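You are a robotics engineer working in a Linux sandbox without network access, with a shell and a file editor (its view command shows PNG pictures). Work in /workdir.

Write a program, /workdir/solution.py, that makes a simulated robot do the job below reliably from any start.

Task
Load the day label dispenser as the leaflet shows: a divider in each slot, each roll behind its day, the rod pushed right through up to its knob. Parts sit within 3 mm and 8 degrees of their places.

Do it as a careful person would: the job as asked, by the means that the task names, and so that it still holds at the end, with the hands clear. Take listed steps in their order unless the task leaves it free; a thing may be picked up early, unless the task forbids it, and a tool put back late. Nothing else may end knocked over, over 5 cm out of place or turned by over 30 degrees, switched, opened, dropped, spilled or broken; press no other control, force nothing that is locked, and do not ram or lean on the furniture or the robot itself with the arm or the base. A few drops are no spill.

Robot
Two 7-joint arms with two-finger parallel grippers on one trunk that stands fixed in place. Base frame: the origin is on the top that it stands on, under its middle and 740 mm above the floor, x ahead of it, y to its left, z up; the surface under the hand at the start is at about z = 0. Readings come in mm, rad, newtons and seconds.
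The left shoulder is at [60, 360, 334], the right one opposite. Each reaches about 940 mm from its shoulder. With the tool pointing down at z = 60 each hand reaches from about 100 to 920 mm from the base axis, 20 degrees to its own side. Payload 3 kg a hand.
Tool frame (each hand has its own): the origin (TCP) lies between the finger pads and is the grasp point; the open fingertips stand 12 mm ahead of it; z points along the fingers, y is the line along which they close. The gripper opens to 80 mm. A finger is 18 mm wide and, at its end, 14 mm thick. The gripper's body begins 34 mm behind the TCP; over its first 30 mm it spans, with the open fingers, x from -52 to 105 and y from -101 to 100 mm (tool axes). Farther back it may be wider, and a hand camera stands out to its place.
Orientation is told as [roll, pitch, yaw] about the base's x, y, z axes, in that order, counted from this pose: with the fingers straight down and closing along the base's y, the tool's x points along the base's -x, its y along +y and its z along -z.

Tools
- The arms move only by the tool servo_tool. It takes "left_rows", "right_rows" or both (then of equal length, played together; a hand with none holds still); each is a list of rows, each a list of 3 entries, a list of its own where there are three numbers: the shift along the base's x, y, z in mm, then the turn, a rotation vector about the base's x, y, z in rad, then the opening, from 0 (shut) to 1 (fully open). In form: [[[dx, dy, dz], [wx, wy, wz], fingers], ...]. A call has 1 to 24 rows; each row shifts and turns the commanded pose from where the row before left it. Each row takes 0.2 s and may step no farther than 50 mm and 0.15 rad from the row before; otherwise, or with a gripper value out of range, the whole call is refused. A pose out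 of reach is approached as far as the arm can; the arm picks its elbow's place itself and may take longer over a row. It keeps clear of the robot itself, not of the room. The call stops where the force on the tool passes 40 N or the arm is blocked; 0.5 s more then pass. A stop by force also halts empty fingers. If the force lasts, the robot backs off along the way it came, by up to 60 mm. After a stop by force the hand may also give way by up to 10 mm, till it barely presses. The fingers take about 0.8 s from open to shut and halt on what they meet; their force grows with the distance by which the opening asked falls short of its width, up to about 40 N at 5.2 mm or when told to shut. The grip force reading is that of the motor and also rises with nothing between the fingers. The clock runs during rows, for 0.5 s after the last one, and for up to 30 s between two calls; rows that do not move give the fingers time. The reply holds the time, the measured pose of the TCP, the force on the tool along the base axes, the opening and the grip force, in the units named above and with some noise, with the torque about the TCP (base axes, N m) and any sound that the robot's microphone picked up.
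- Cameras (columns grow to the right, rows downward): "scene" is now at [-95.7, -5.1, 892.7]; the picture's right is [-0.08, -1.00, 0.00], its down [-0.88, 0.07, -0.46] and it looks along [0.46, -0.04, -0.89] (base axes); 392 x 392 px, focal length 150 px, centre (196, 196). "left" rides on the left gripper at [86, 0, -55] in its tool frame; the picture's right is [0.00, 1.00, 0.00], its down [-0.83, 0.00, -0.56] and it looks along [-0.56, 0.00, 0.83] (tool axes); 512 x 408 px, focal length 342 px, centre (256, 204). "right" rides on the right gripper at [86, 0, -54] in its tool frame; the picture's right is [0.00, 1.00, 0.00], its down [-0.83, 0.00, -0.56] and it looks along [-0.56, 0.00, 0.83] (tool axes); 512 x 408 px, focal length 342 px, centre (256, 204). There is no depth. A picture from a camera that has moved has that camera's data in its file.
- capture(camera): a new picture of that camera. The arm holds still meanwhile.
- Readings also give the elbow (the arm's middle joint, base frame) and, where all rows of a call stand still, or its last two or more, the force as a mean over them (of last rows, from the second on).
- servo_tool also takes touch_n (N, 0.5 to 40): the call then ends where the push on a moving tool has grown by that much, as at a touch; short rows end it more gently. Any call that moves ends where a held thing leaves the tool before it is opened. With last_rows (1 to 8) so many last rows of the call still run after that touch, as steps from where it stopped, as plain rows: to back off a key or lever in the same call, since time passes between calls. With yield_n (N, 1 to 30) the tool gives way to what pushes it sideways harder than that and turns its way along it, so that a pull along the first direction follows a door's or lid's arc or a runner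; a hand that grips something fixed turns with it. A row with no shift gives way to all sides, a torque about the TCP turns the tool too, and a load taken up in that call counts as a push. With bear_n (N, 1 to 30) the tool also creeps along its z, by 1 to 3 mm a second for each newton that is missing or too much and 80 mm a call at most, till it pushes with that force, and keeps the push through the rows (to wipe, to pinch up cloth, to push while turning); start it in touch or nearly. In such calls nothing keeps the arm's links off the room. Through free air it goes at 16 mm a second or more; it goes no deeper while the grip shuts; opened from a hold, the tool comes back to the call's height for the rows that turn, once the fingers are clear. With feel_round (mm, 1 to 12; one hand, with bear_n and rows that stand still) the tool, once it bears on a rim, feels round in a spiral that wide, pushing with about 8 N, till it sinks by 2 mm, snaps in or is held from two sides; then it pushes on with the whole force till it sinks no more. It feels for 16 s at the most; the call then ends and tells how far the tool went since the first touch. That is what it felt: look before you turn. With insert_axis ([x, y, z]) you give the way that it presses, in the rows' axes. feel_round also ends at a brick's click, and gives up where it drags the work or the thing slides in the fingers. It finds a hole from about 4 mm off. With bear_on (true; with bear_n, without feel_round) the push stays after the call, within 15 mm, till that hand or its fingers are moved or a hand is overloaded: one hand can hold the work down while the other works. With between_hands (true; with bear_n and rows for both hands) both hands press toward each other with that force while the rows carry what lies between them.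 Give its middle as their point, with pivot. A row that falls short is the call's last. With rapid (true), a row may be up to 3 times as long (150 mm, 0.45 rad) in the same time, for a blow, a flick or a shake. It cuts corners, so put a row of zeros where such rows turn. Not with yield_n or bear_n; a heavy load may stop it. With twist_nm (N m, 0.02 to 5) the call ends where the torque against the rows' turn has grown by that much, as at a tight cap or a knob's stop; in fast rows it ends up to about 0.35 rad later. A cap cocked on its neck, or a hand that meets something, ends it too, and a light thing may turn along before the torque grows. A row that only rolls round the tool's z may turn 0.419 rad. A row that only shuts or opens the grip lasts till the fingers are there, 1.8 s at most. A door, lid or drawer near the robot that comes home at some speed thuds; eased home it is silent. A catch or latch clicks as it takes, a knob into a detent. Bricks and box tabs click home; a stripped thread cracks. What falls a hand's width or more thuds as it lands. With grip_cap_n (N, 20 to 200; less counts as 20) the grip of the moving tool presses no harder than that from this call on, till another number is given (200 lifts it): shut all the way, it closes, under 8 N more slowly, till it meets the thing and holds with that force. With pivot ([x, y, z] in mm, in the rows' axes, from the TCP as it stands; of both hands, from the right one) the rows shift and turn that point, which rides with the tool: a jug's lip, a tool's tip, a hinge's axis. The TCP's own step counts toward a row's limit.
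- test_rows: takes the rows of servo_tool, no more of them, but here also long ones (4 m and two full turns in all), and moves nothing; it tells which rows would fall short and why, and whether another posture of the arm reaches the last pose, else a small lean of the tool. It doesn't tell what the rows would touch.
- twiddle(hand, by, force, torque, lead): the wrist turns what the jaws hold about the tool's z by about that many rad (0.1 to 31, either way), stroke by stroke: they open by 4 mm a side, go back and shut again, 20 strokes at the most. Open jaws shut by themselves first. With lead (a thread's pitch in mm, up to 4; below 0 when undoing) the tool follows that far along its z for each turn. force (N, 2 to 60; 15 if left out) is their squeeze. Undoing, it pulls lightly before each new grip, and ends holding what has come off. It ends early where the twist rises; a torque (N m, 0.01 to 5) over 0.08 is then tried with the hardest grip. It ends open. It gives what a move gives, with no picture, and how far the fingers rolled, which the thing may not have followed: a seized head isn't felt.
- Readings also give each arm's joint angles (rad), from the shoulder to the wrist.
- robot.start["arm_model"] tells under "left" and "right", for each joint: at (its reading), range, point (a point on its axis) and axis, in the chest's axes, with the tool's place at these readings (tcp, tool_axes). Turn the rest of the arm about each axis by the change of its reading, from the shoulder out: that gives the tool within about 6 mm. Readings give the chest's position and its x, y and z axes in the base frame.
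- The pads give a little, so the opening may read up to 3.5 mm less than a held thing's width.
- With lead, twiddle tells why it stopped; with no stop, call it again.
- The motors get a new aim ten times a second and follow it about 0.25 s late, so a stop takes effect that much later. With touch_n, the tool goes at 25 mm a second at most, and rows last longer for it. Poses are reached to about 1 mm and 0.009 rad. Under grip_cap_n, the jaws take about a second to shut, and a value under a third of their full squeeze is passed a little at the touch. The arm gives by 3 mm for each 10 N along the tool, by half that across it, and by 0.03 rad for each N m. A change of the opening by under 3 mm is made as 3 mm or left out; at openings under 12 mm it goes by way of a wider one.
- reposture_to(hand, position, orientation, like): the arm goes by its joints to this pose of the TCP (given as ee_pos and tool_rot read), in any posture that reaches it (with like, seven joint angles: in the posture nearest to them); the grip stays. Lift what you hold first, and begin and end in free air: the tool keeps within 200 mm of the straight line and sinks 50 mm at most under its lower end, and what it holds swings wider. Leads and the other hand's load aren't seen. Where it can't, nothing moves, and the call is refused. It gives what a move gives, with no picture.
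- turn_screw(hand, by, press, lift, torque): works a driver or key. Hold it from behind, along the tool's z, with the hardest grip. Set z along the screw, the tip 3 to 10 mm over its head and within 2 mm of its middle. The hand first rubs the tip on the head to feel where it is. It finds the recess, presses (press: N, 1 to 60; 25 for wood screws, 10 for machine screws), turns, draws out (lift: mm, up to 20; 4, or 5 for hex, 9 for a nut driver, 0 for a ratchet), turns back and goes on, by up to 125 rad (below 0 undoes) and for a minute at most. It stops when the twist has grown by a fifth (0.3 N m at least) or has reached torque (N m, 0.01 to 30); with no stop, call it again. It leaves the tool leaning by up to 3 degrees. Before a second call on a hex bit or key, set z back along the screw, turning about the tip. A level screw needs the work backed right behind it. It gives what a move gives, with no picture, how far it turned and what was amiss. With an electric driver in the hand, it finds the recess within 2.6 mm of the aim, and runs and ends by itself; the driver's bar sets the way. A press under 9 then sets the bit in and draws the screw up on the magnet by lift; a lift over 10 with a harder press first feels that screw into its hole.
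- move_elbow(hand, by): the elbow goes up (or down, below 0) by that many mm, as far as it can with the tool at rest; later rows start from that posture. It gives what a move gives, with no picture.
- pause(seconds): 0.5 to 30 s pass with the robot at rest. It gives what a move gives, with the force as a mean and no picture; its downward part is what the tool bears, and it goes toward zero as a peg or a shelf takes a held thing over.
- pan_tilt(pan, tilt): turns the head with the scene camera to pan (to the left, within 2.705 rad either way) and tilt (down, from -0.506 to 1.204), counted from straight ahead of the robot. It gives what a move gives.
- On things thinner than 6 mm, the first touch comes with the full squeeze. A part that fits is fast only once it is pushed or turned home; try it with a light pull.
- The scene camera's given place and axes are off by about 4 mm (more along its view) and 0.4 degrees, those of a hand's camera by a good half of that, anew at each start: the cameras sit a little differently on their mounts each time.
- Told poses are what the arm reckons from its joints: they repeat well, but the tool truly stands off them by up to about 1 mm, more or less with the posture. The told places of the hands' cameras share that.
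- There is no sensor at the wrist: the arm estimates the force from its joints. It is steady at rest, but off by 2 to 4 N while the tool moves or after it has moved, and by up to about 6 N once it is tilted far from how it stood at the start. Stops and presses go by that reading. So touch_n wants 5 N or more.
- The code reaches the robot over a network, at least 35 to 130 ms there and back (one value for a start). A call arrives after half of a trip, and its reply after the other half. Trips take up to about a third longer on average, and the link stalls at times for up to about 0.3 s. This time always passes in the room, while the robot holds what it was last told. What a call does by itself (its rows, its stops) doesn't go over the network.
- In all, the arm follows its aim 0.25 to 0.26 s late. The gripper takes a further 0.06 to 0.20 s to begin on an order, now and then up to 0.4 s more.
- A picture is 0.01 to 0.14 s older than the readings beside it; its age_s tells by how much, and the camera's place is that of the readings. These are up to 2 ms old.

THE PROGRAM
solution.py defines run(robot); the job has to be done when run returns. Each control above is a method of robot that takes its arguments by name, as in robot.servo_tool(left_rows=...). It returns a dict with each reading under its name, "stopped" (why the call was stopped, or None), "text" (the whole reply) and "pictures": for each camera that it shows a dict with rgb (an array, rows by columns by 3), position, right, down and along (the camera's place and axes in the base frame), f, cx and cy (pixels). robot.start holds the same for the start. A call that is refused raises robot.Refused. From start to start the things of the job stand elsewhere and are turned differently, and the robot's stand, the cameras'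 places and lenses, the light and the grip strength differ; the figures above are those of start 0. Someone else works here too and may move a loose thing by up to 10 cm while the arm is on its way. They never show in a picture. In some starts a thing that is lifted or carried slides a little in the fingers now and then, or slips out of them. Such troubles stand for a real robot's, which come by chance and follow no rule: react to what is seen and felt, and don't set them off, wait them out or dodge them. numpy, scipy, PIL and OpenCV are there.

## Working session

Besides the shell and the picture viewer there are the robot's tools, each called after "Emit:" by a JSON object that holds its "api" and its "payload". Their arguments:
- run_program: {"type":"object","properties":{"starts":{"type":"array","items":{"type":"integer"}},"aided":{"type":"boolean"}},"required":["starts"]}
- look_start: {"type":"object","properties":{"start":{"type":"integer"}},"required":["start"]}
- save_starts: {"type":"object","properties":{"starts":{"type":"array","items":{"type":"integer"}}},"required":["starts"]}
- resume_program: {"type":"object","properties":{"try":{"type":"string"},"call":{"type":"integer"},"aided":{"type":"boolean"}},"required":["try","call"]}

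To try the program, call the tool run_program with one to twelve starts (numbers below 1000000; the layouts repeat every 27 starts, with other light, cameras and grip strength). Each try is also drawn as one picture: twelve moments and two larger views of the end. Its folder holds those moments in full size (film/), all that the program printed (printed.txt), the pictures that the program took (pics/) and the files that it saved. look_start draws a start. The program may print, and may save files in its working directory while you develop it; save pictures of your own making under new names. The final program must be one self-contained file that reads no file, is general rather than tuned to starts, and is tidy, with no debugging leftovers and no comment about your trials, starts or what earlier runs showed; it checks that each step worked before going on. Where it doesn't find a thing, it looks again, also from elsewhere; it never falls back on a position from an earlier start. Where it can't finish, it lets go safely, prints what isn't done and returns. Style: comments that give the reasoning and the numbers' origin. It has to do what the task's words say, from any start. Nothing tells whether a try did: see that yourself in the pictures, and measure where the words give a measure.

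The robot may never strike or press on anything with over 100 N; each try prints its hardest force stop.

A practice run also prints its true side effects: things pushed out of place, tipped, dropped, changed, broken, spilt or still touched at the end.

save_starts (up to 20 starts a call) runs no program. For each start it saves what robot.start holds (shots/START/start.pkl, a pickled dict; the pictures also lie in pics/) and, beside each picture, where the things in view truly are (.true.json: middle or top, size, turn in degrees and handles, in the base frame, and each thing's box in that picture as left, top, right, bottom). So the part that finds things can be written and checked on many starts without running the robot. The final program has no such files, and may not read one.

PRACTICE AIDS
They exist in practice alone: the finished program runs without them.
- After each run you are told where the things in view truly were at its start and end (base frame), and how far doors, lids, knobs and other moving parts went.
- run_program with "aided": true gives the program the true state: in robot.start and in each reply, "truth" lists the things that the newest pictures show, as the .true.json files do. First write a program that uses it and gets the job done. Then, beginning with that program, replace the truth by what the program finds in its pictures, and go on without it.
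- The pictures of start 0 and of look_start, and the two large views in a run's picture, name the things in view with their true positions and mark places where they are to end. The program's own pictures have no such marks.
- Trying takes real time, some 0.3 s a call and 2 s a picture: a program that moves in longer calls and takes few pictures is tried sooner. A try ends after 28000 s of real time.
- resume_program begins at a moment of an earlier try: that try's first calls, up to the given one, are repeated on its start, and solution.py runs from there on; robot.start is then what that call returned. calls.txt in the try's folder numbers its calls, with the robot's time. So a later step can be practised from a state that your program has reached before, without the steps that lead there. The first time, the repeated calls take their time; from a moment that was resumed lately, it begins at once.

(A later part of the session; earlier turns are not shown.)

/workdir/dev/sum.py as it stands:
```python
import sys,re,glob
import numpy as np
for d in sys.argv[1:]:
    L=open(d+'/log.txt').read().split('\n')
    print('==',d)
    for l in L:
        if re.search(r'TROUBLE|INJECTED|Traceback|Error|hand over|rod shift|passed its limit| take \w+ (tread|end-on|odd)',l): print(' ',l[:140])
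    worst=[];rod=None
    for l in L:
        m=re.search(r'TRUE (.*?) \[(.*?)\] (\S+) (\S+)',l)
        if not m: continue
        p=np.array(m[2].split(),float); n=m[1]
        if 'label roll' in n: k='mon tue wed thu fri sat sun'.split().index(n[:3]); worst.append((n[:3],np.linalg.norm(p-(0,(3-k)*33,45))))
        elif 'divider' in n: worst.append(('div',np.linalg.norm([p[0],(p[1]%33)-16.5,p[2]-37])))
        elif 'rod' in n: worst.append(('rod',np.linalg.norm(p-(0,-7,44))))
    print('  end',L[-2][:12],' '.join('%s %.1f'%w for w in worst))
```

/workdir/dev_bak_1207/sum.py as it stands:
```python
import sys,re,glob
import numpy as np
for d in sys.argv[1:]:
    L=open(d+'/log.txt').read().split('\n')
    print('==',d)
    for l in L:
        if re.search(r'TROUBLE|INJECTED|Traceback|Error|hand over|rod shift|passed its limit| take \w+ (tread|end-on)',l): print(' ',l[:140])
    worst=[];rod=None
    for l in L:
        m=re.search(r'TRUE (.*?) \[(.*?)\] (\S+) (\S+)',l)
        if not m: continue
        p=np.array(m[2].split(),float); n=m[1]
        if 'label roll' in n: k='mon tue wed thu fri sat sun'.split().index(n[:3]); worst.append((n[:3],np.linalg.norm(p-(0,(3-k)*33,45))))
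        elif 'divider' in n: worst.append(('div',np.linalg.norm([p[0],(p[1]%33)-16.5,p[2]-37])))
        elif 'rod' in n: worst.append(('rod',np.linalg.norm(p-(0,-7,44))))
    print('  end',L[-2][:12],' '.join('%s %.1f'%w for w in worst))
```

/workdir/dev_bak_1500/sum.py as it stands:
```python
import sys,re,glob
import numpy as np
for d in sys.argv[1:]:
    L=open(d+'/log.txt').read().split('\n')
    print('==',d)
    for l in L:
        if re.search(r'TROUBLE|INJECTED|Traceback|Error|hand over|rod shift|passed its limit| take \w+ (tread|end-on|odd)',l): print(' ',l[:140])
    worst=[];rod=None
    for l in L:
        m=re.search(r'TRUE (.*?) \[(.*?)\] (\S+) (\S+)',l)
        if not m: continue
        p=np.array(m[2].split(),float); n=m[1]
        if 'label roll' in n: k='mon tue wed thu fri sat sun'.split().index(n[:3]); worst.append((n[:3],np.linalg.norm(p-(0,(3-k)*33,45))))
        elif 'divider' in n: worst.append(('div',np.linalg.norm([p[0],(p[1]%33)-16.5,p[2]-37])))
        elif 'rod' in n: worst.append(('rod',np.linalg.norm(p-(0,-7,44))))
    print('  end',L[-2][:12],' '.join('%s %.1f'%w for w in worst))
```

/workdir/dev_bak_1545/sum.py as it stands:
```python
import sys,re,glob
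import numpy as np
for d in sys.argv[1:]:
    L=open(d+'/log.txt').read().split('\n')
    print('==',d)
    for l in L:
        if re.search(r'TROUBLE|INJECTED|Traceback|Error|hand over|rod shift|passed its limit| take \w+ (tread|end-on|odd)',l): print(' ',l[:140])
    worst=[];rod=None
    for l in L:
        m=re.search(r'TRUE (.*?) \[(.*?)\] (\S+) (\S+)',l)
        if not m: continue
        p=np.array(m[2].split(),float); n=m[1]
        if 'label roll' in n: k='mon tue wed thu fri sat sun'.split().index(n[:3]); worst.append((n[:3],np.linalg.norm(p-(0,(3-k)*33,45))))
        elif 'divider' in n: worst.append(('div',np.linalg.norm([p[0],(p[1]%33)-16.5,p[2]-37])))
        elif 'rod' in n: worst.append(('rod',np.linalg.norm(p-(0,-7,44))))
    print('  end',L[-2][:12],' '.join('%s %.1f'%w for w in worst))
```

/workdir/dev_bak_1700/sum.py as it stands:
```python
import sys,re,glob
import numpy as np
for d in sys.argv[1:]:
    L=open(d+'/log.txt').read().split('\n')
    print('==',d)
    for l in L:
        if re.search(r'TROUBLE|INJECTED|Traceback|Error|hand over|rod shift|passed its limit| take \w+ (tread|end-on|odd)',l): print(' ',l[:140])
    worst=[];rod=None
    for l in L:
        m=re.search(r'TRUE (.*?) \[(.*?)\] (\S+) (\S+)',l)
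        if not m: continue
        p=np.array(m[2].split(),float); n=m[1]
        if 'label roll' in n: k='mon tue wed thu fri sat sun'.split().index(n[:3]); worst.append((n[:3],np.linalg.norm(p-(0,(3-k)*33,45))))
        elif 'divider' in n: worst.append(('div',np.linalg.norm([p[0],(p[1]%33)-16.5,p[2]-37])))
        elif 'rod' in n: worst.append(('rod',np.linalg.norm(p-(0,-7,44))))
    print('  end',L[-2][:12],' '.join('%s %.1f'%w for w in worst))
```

```bash
cd /workdir; ls runs | tail -5; python dev/sum.py runs/058_*/ 2>&1 | cut -c1-220 | head -80
```

```text
058_start77
058_start78
058_start79
058_start80
058_start95
== runs/058_start101/
  end [400 464s]   mon 1.1 tue 0.5 wed 2.1 thu 0.5 fri 1.2 sat 0.6 sun 1.4 div 0.7 div 0.4 div 0.6 div 0.8 div 0.9 rod 0.9
== runs/058_start59/
  [364 403s]    ! ['stopped in row 1 (right hand): the force on the tool passed its limit at 40 N (the reading'] [1.9, -0.8, 0.6] [292.7, -431
  [367 410s] TROUBLE the part slipped out of the fingers
  end [490 579s]   mon 0.6 tue 0.3 wed 2.3 thu 1.7 fri 0.5 sat 0.6 sun 2.5 div 0.8 div 1.1 div 1.3 div 0.2 div 1.8 div 1.6 rod 0.6
== runs/058_start70/
  end [413 459s]   mon 0.4 tue 1.2 wed 0.7 thu 0.7 fri 0.5 sat 0.5 sun 0.7 div 0.3 div 0.4 div 0.9 div 0.1 div 0.3 div 0.1 rod 1.0
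== runs/058_start75/
  [440 530s] TROUBLE the dispenser doesn't stay in sight
  end [549 688s]   mon 0.3 tue 0.7 wed 0.7 thu 1.5 fri 1.1 sat 1.6 sun 2.2 div 0.8 div 0.4 div 0.5 div 0.3 div 0.5 div 0.2 rod 0.2
== runs/058_start76/
  [297 339s] TROUBLE the part slipped out of the fingers
  [319 363s] TROUBLE the part slipped out of the fingers
  end [458 536s]   mon 0.6 tue 1.1 wed 1.7 thu 0.9 fri 0.8 sat 1.2 sun 1.0 div 0.8 div 0.8 div 1.4 div 0.8 div 0.9 rod 0.8
== runs/058_start77/
  end [411 466s]   mon 1.6 tue 2.1 wed 1.9 thu 1.5 fri 0.5 sat 0.4 sun 1.5 div 0.4 div 0.6 div 1.1 div 0.2 div 0.3 div 1.4 rod 1.1
== runs/058_start78/
  [307 348s] TROUBLE the part slipped out of the fingers
  end [452 528s]   mon 1.4 tue 0.7 wed 0.6 thu 0.6 fri 1.6 sat 1.0 sun 0.9 div 0.7 div 0.4 div 1.7 div 0.6 div 0.0 div 0.6 rod 0.4
== runs/058_start79/
  end [412 472s]   mon 0.1 tue 0.8 wed 0.4 thu 0.6 fri 1.4 sat 1.8 sun 0.6 div 0.7 div 1.2 div 0.9 div 1.3 div 1.3 rod 0.4
== runs/058_start80/
  end [425 488s]   mon 0.6 tue 1.4 wed 1.4 thu 0.9 fri 0.7 sat 1.8 sun 1.4 div 1.0 div 1.2 div 0.9 div 1.4 div 0.3 div 0.7 rod 0.8
== runs/058_start95/
  end [471 534s]   mon 0.4 tue 0.5 wed 0.2 thu 0.4 fri 0.5 sat 0.7 sun 0.2 div 0.9 div 0.5 div 1.2 div 0.6 div 0.8 div 0.3 rod 0.7
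```

```bash
cd /workdir; cat dev/sum.py; ls runs/058_start59; grep -n "" runs/058_start59/log.txt | sed -n '1,5p' | cut -c1-200; cat dev/seg.sh
```

```text
import sys,re,glob
import numpy as np
for d in sys.argv[1:]:
    L=open(d+'/log.txt').read().split('\n')
    print('==',d)
    for l in L:
        if re.search(r'TROUBLE|INJECTED|Traceback|Error|hand over|rod shift|passed its limit| take \w+ (tread|end-on|odd)',l): print(' ',l[:140])
    worst=[];rod=None
    for l in L:
        m=re.search(r'TRUE (.*?) \[(.*?)\] (\S+) (\S+)',l)
        if not m: continue
        p=np.array(m[2].split(),float); n=m[1]
        if 'label roll' in n: k='mon tue wed thu fri sat sun'.split().index(n[:3]); worst.append((n[:3],np.linalg.norm(p-(0,(3-k)*33,45))))
        elif 'divider' in n: worst.append(('div',np.linalg.norm([p[0],(p[1]%33)-16.5,p[2]-37])))
        elif 'rod' in n: worst.append(('rod',np.linalg.norm(p-(0,-7,44))))
    print('  end',L[-2][:12],' '.join('%s %.1f'%w for w in worst))
calls.txt
film
film.png
log.txt
pics
printed.txt
solution.py
v007.pkl
v010.pkl
v013.pkl
v015.pkl
v023.pkl
v031.pkl
v033.pkl
v037.pkl
v040.pkl
v042.pkl
v050.pkl
v058.pkl
v060.pkl
v064.pkl
v067.pkl
v069.pkl
v077.pkl
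v083.pkl
v092.pkl
v094.pkl
v098.pkl
v101.pkl
v103.pkl
v111.pkl
v117.pkl
v126.pkl
v128.pkl
v132.pkl
v135.pkl
v137.pkl
v145.pkl
v152.pkl
v154.pkl
v158.pkl
v161.pkl
v163.pkl
v171.pkl
v178.pkl
v180.pkl
v185.pkl
v188.pkl
v190.pkl
v199.pkl
v205.pkl
v209.pkl
v212.pkl
v214.pkl
v223.pkl
v229.pkl
v233.pkl
v236.pkl
v238.pkl
v247.pkl
v253.pkl
v257.pkl
v260.pkl
v262.pkl
v271.pkl
v277.pkl
v281.pkl
v284.pkl
v286.pkl
v295.pkl
v301.pkl
v305.pkl
v308.pkl
v310.pkl
v319.pkl
v325.pkl
v329.pkl
v332.pkl
v334.pkl
v343.pkl
v349.pkl
v354.pkl
v357.pkl
v359.pkl
v371.pkl
v373.pkl
v376.pkl
v379.pkl
v381.pkl
v391.pkl
v394.pkl
v398.pkl
v401.pkl
v404.pkl
v412.pkl
v414.pkl
v423.pkl
v425.pkl
v428.pkl
v430.pkl
v432.pkl
v435.pkl
v444.pkl
v447.pkl
v456.pkl
v459.pkl
v468.pkl
v470.pkl
v472.pkl
v474.pkl
v476.pkl
v479.pkl
v488.pkl
1:[15 18s] inspect divider <[ 231.89 -294.75   46.16] [ 0.87 -0.23 -0.07]> 0.78
2:[16 18s] take right faces <[ 231.84 -294.94   58.15] [   0.23 -148.71   -1.16]> 13.50
3:[18 26s] felt 0.00
4:[19 27s] closed 2.80
5:[23 32s] dispenser <[329.59 -80.17  -0.73] [ 0.    0.   -3.61]> 1.00
# seg.sh run from to [width]
awk -v a=$2 -v b=$3 '{n=substr($1,2)+0; if (n>=a && n<=b) print}' $1/log.txt | grep -v "\] dispenser <\|\] slot " | sed -e 's/the force on the tool changed by as much as was asked; the/touch/; s/hand would fall short//; s/  */ /g' | cut -c1-${4:-190}
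```

```bash
cd /workdir; sh dev/seg.sh runs/058_start59 350 372 260 2>&1 | head -70; echo ------; sh dev/seg.sh runs/058_start75 415 470 220 | head -120
```

```text
[354 394s] rod guess <[ 463.22 -423.62 18. ] [ 0. -0. -87.5]> 7.14
[359 397s] rod <[ 464.38 -423.98 10.15] [ -0.83 0.79 -87.22]> 7.38 0.67
[359 397s] rod bite [11.7602 12.1762 12.5922 13.0083] 2640
[361 397s] rod plan <[ 0. -172.04 2. ] [ 127.28 -127.28 -0. ]> 0.00
[363 402s] felt 0.00
[364 403s] ! ['stopped in row 1 (right hand): the force on the tool passed its limit at 40 N (the reading'] [1.9, -0.8, 0.6] [292.7, -431.4, 16.4]
[365 404s] closed 9.00
[367 410s] ! ['stopped in row 21 (right hand): the held thing left the tool; the commanded pose is now th'] [1.7, -0.5, 0.3] [322.7, -396.8, 63.6]
[367 410s] PRINT Trouble: the part slipped out of the fingers.
[367 410s] TROUBLE the part slipped out of the fingers
------
[417 497s] off left [ 3.3 1. -1.1] [-0.001 -0.004 0.004]
[417 497s] bay 5 <[-0.42 0.69 0. ] [0. 0. 0.23]> 0.55 -0.38 True
[419 498s] bay 6 <[ 0.82 -1.05 0. ] [ 0. 0. -0.02]> 0.69 1.75 True
[422 503s] off left [-3.4 -0.3 1.1] [ 0.001 0.001 -0.004]
[422 503s] dispenser None 0.29
[426 508s] off left [ 3.7 -0.5 -1.1] [ 0.005 0.003 -0.003]
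[428 512s] off left [-3.4 -0.2 0.7] [ 0. 0.001 -0.002]
[428 512s] dispenser None 0.28
[432 517s] off left [ 3.2 -0.3 -0.9] [-0.001 0.001 0.007]
[434 521s] off left [-2.8 -0.8 -0. ] [ 0.001 -0.002 -0.001]
[434 521s] dispenser None 0.25
[440 530s] dispenser None 0.28
[440 530s] PRINT Trouble: the dispenser doesn't stay in sight.
[440 530s] TROUBLE the dispenser doesn't stay in sight
[444 536s] off left [ 3.1 -0.2 -1.9] [-0.004 -0. 0.001]
[444 536s] bay 0 <[-0.73 0.27 0. ] [ 0. 0. -0.03]> 0.72 -0.12 True
[446 538s] bay 1 <[-0.24 -0.25 0. ] [0. 0. 0.21]> 0.73 0.38 True
[448 539s] bay 2 <[ 0.36 -0.81 0. ] [ 0. 0. -0.]> 0.60 0.38 True
[450 540s] bay 3 <[0.95 0.3 0. ] [0. 0. 0.04]> 0.62 1.62 True
[452 541s] bay 4 <[-0.33 -0.6 0. ] [ 0. 0. -0.03]> 0.77 0.12 True
[454 542s] bay 5 <[-0.37 0.68 0. ] [0. 0. 0.19]> 0.63 -0.50 True
[456 544s] bay 6 <[ 0.81 -1.22 0. ] [ 0. 0. -0.27]> 0.71 1.88 True
[459 548s] off left [-3. -0.6 0.7] [-0.003 -0.005 0.002]
[459 548s] dispenser None 0.23
[465 557s] dispenser None 0.27
[469 562s] off left [ 1.6 -0.7 -1.6] [-0.002 -0.001 -0. ]
```

```bash
cd /workdir; sed -n '360,368p' runs/058_start59/calls.txt | cut -c1-400; echo; sh dev/seg.sh runs/058_start59 367 490 200 | head -90
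```

```text
360 397.3 s test_rows
361 397.4 s test_rows
362 400.3 s servo_tool
363 402.1 s servo_tool
364 403.1 s servo_tool
365 404.1 s servo_tool
366 405.5 s servo_tool
367 410.5 s servo_tool
368 411.5 s servo_tool

[367 410s] ! ['stopped in row 21 (right hand): the held thing left the tool; the commanded pose is now th'] [1.7, -0.5, 0.3] [322.7, -396.8, 63.6]
[367 410s] PRINT Trouble: the part slipped out of the fingers.
[367 410s] TROUBLE the part slipped out of the fingers
[373 418s] room -80.54
[376 420s] rod guess <[ 345.23 -228.42 18. ] [ 0. -0. -4.]> 7.85
[381 424s] rod <[ 344.32 -228. 30.81] [ 2.83 -0.1 -3.87]> 8.05 0.80
[381 424s] rod bite [20.8126 19.6768 18.541 17.4052] 3000
[383 424s] rod plan <[ 0. -194.9 2. ] [-127.28 127.28 -0. ]> 0.00
[385 431s] felt 0.00
[386 432s] closed 9.00
[394 442s] off left [ 0.1 2.3 -0.1] [-0.005 0.004 0.01 ]
[394 442s] held rod <[-1. 0. 1.] [0.29 0. 0. ]> <[-0.37 -0.8 -0.39] [-0.15 0. -0.12]> 0.90
[401 448s] held rod <[0. 0. 0.] [0. 0. 0.]> <[ 0.41 -0.02 -0.15] [ 0.01 0. -0.06]> 0.91
[404 451s] rod in 0.00 0.09
[407 462s] rod fed 175.45
[414 471s] off right [-1. 0.4 2. ] [-0.004 -0.003 0.003]
[414 471s] knob [78.487 77.9509] -0.80 -213.59 44.24
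[418 483s] ! ['stopped in row 19 (right hand): touch'] [1.4, -2.0, 0.5] [321.1, -236.7, 44.4]
[419 484s] rod pushed 0.00
[425 492s] knob [0.6868 0.052 ] -0.76 -137.19 44.33
[428 498s] bay 0 <[ 0.64 -0.58 0. ] [ 0. 0. -0.28]> 0.79 0.88 True
[430 499s] bay 1 <[-0.62 -0.16 0. ] [ 0. 0. -0.47]> 0.73 -0.12 True
[432 500s] bay 2 <[-1.59 -1.47 0. ] [ 0. 0. -0.46]> 0.75 -2.00 True
[444 517s] bay 2 <[-1.76 0.11 0. ] [0. 0. 0.13]> 0.76 -2.12 True
[456 535s] off left [-0.3 -1.2 -1.7] [ 0.003 0.002 -0.001]
[456 535s] bay 2 <[-1.83 0.3 0. ] [0. 0. 0.03]> 0.75 -2.38 True
[459 539s] off left [-2.7 1.1 0.3] [-0.001 -0.002 -0.006]
[468 552s] off left [ 1.5 -1.5 -0.5] [ 0.001 -0.001 0.004]
[468 552s] bay 2 <[1.32 0.15 0. ] [ 0. 0. -0.02]> 0.78 1.75 True
[470 553s] bay 3 <[1.08 0.42 0. ] [0. 0. 0.38]> 0.60 1.38 True
[472 554s] bay 4 <[-0.79 0.3 0. ] [0. 0. 0.42]> 0.78 -0.25 True
[474 556s] bay 5 <[-1.02 -0.67 0. ] [ 0. 0. -0.11]> 0.69 -0.38 True
[476 557s] bay 6 <[ 2.24 -0.12 0. ] [0. 0. 0.56]> 0.75 2.62 True
[479 561s] off left [-1.4 2.1 0.3] [-0.001 -0.001 -0.001]
[488 575s] off left [ 1.6 -1.3 0.4] [ 0. -0.002 0.002]
[488 575s] bay 6 <[ 0.86 -0.31 0. ] [0. 0. 0.15]> 0.75 1.12 True
[488 575s] PRINT The dispenser is loaded.
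[490 579s] TRUE day label dispenser [-8.5 -0. 33. ] 0.00 0
[490 579s] TRUE monday label roll [ 0.6 98.9 45. ] 0.00 36
[490 579s] TRUE tuesday label roll [-0.1 65.7 45. ] 0.00 37
[490 579s] TRUE wednesday label roll [ 2.2 33.8 45. ] 1.00 34
[490 579s] TRUE thursday label roll [ 1.5 0.7 45. ] 1.00 35
[490 579s] TRUE friday label roll [ -0.2 -32.5 45. ] 1.00 36
[490 579s] TRUE saturday label roll [ 0.2 -66.6 45. ] 0.00 37
[490 579s] TRUE sunday label roll [ 2.4 -98.5 45. ] 1.00 36
[490 579s] TRUE roll divider [ 0.7 82.8 37. ] 1.00 0
[490 579s] TRUE roll divider [ -0.4 -15.5 37. ] 1.00 0
[490 579s] TRUE roll divider [ 0.9 -48.5 37. ] 1.00 0
[490 579s] TRUE roll divider [ 0.1 49.7 37. ] 0.00 0
[490 579s] TRUE roll divider [ 1.3 17.7 37. ] 0.00 0
[490 579s] TRUE roll divider [ 1.2 -81.5 37. ] 1.00 0
[490 579s] TRUE dispenser rod [-0. -6.4 44. ] 0.00 0
```

```bash
cd /workdir; awk '{n=substr($1,2)+0; if (n>=395 && n<=549) print}' runs/058_start75/log.txt | cut -c1-170 | grep -v "\] bay \|\] slot" | head -120; wc -l dev/p*.py
```

```text
[395 473s] dispenser <[307.54 -87.12  -1.9 ] [0.   0.   5.95]> 1.00
[397 474s] dispenser <[307.34 -87.15  -1.85] [0.   0.   5.92]> 1.00
[399 476s] dispenser <[307.38 -87.12  -1.89] [0.   0.   5.93]> 1.00
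[401 477s] dispenser <[307.27 -86.97  -1.7 ] [0.   0.   5.92]> 1.00
[403 478s] dispenser <[306.96 -86.89  -1.58] [0.   0.   5.93]> 1.00
[405 479s] dispenser <[307.17 -86.93  -1.82] [0.   0.   5.91]> 1.00
[408 484s]    off left [-3.7 -1.1  0.3] [-0.002 -0.003  0.002]
[408 484s] dispenser <[303.67 -90.95  -3.43] [0.  0.  5.9]> 0.26
[417 497s]    off left [ 3.3  1.  -1.1] [-0.001 -0.004  0.004]
[417 497s] dispenser <[307.12 -86.97  -1.51] [0.   0.   5.93]> 1.00
[419 498s] dispenser <[306.96 -87.1   -1.73] [0.   0.   5.87]> 1.00
[422 503s]    off left [-3.4 -0.3  1.1] [ 0.001  0.001 -0.004]
[422 503s] dispenser None 0.29
[426 508s]    off left [ 3.7 -0.5 -1.1] [ 0.005  0.003 -0.003]
[428 512s]    off left [-3.4 -0.2  0.7] [ 0.     0.001 -0.002]
[428 512s] dispenser None 0.28
[432 517s]    off left [ 3.2 -0.3 -0.9] [-0.001  0.001  0.007]
[434 521s]    off left [-2.8 -0.8 -0. ] [ 0.001 -0.002 -0.001]
[434 521s] dispenser None 0.25
[440 530s] dispenser None 0.28
[440 530s] PRINT Trouble: the dispenser doesn't stay in sight.
[440 530s] TROUBLE the dispenser doesn't stay in sight
[444 536s]    off left [ 3.1 -0.2 -1.9] [-0.004 -0.     0.001]
[444 536s] dispenser <[307.51 -87.15  -2.17] [0.   0.   5.91]> 1.00
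[446 538s] dispenser <[307.59 -87.11  -1.92] [0.   0.   5.93]> 1.00
[448 539s] dispenser <[307.39 -87.15  -1.88] [0.   0.   5.93]> 1.00
[450 540s] dispenser <[307.15 -87.17  -1.72] [0.   0.   5.92]> 1.00
[452 541s] dispenser <[307.17 -87.34  -1.6 ] [0.   0.   5.92]> 1.00
[454 542s] dispenser <[307.3  -87.06  -1.49] [0.   0.   5.91]> 1.00
[456 544s] dispenser <[306.95 -86.95  -1.86] [0.   0.   5.88]> 1.00
[459 548s]    off left [-3.  -0.6  0.7] [-0.003 -0.005  0.002]
[459 548s] dispenser None 0.23
[465 557s] dispenser None 0.27
[469 562s]    off left [ 1.6 -0.7 -1.6] [-0.002 -0.001 -0.   ]
[471 566s]    off left [-2.1  1.9 -0.4] [0.004 0.001 0.   ]
[471 566s] dispenser None 0.28
[475 571s]    off left [ 2.7 -0.6  0. ] [ 0.003 -0.001 -0.001]
[477 575s] dispenser None 0.28
[486 590s] dispenser <[306.92 -87.11  -1.72] [0.   0.   6.02]> 1.00
[489 594s] dispenser None 0.27
[495 603s] dispenser None 0.25
[499 608s]    off left [ 1.4 -0.6 -2.1] [-0.002 -0.001  0.   ]
[501 612s] dispenser None 0.28
[507 621s] dispenser None 0.29
[516 635s]    off left [ 1.7 -0.1 -2.4] [-0.001  0.003 -0.001]
[516 635s] dispenser <[307.2  -87.11  -1.72] [0.   0.   6.03]> 1.00
[519 640s]    off left [-2.5  0.1  0.6] [-0.006  0.003  0.001]
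[519 640s] dispenser None 0.21
[523 645s]    off left [ 2.6 -0.  -0.6] [ 0.001 -0.003 -0.005]
[525 649s]    off left [-2.3 -0.3 -0.1] [0.007 0.002 0.002]
[525 649s] dispenser None 0.28
[529 654s]    off left [ 2.4 -0.3 -0.3] [-0.002 -0.002  0.001]
[531 658s]    off left [-2.1 -0.5 -0.1] [ 0.002 -0.004  0.005]
[531 658s] dispenser None 0.24
[535 663s]    off left [ 2.5 -0.  -0.5] [-0.006 -0.004 -0.005]
[537 667s]    off left [-2.  -0.1  0.6] [ 0.003 -0.003  0.007]
[537 667s] dispenser None 0.28
[546 681s]    off left [ 3.7  0.1 -1.2] [-0.002 -0.    -0.005]
[546 681s] dispenser <[307.69 -87.08  -1.78] [0.   0.   6.23]> 1.00
[546 681s] PRINT The dispenser is loaded.
[549 688s]   TRUE day label dispenser [-8.5  0.  33. ] 0.00 0
[549 688s]   TRUE monday label roll [-0.1 98.7 45. ] 0.00 36
[549 688s]   TRUE tuesday label roll [ 0.4 65.4 45. ] 0.00 36
[549 688s]   TRUE wednesday label roll [-0.1 32.3 45. ] 0.00 36
[549 688s]   TRUE thursday label roll [ 1.5 -0.1 45. ] 0.00 36
[549 688s]   TRUE friday label roll [ -0.  -34.1  45. ] 0.00 36
[549 688s]   TRUE saturday label roll [ -1.3 -65.1  45. ] 0.00 54
[549 688s]   TRUE sunday label roll [  2.2 -98.7  45. ] 0.00 19
[549 688s]   TRUE roll divider [-0.8 82.6 37. ] 0.00 0
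[549 688s]   TRUE roll divider [ 0.2 16.2 37. ] 0.00 0
[549 688s]   TRUE roll divider [  0.4 -49.2  37. ] 0.00 0
[549 688s]   TRUE roll divider [-0.3 49.4 37. ] 0.00 0
[549 688s]   TRUE roll divider [ -0.2 -17.   37. ] 0.00 0
[549 688s]   TRUE roll divider [ -0.1 -82.3  37. ] 0.00 0
[549 688s]   TRUE dispenser rod [-0.2 -6.9 44. ] 0.00 0
    7 dev/p0_doc.py
  571 dev/p1_vision.py
  212 dev/p2_hand.py
  862 dev/p3_job.py
   90 dev/p9_debug.py
   13 dev/pk.py
 1755 total
```

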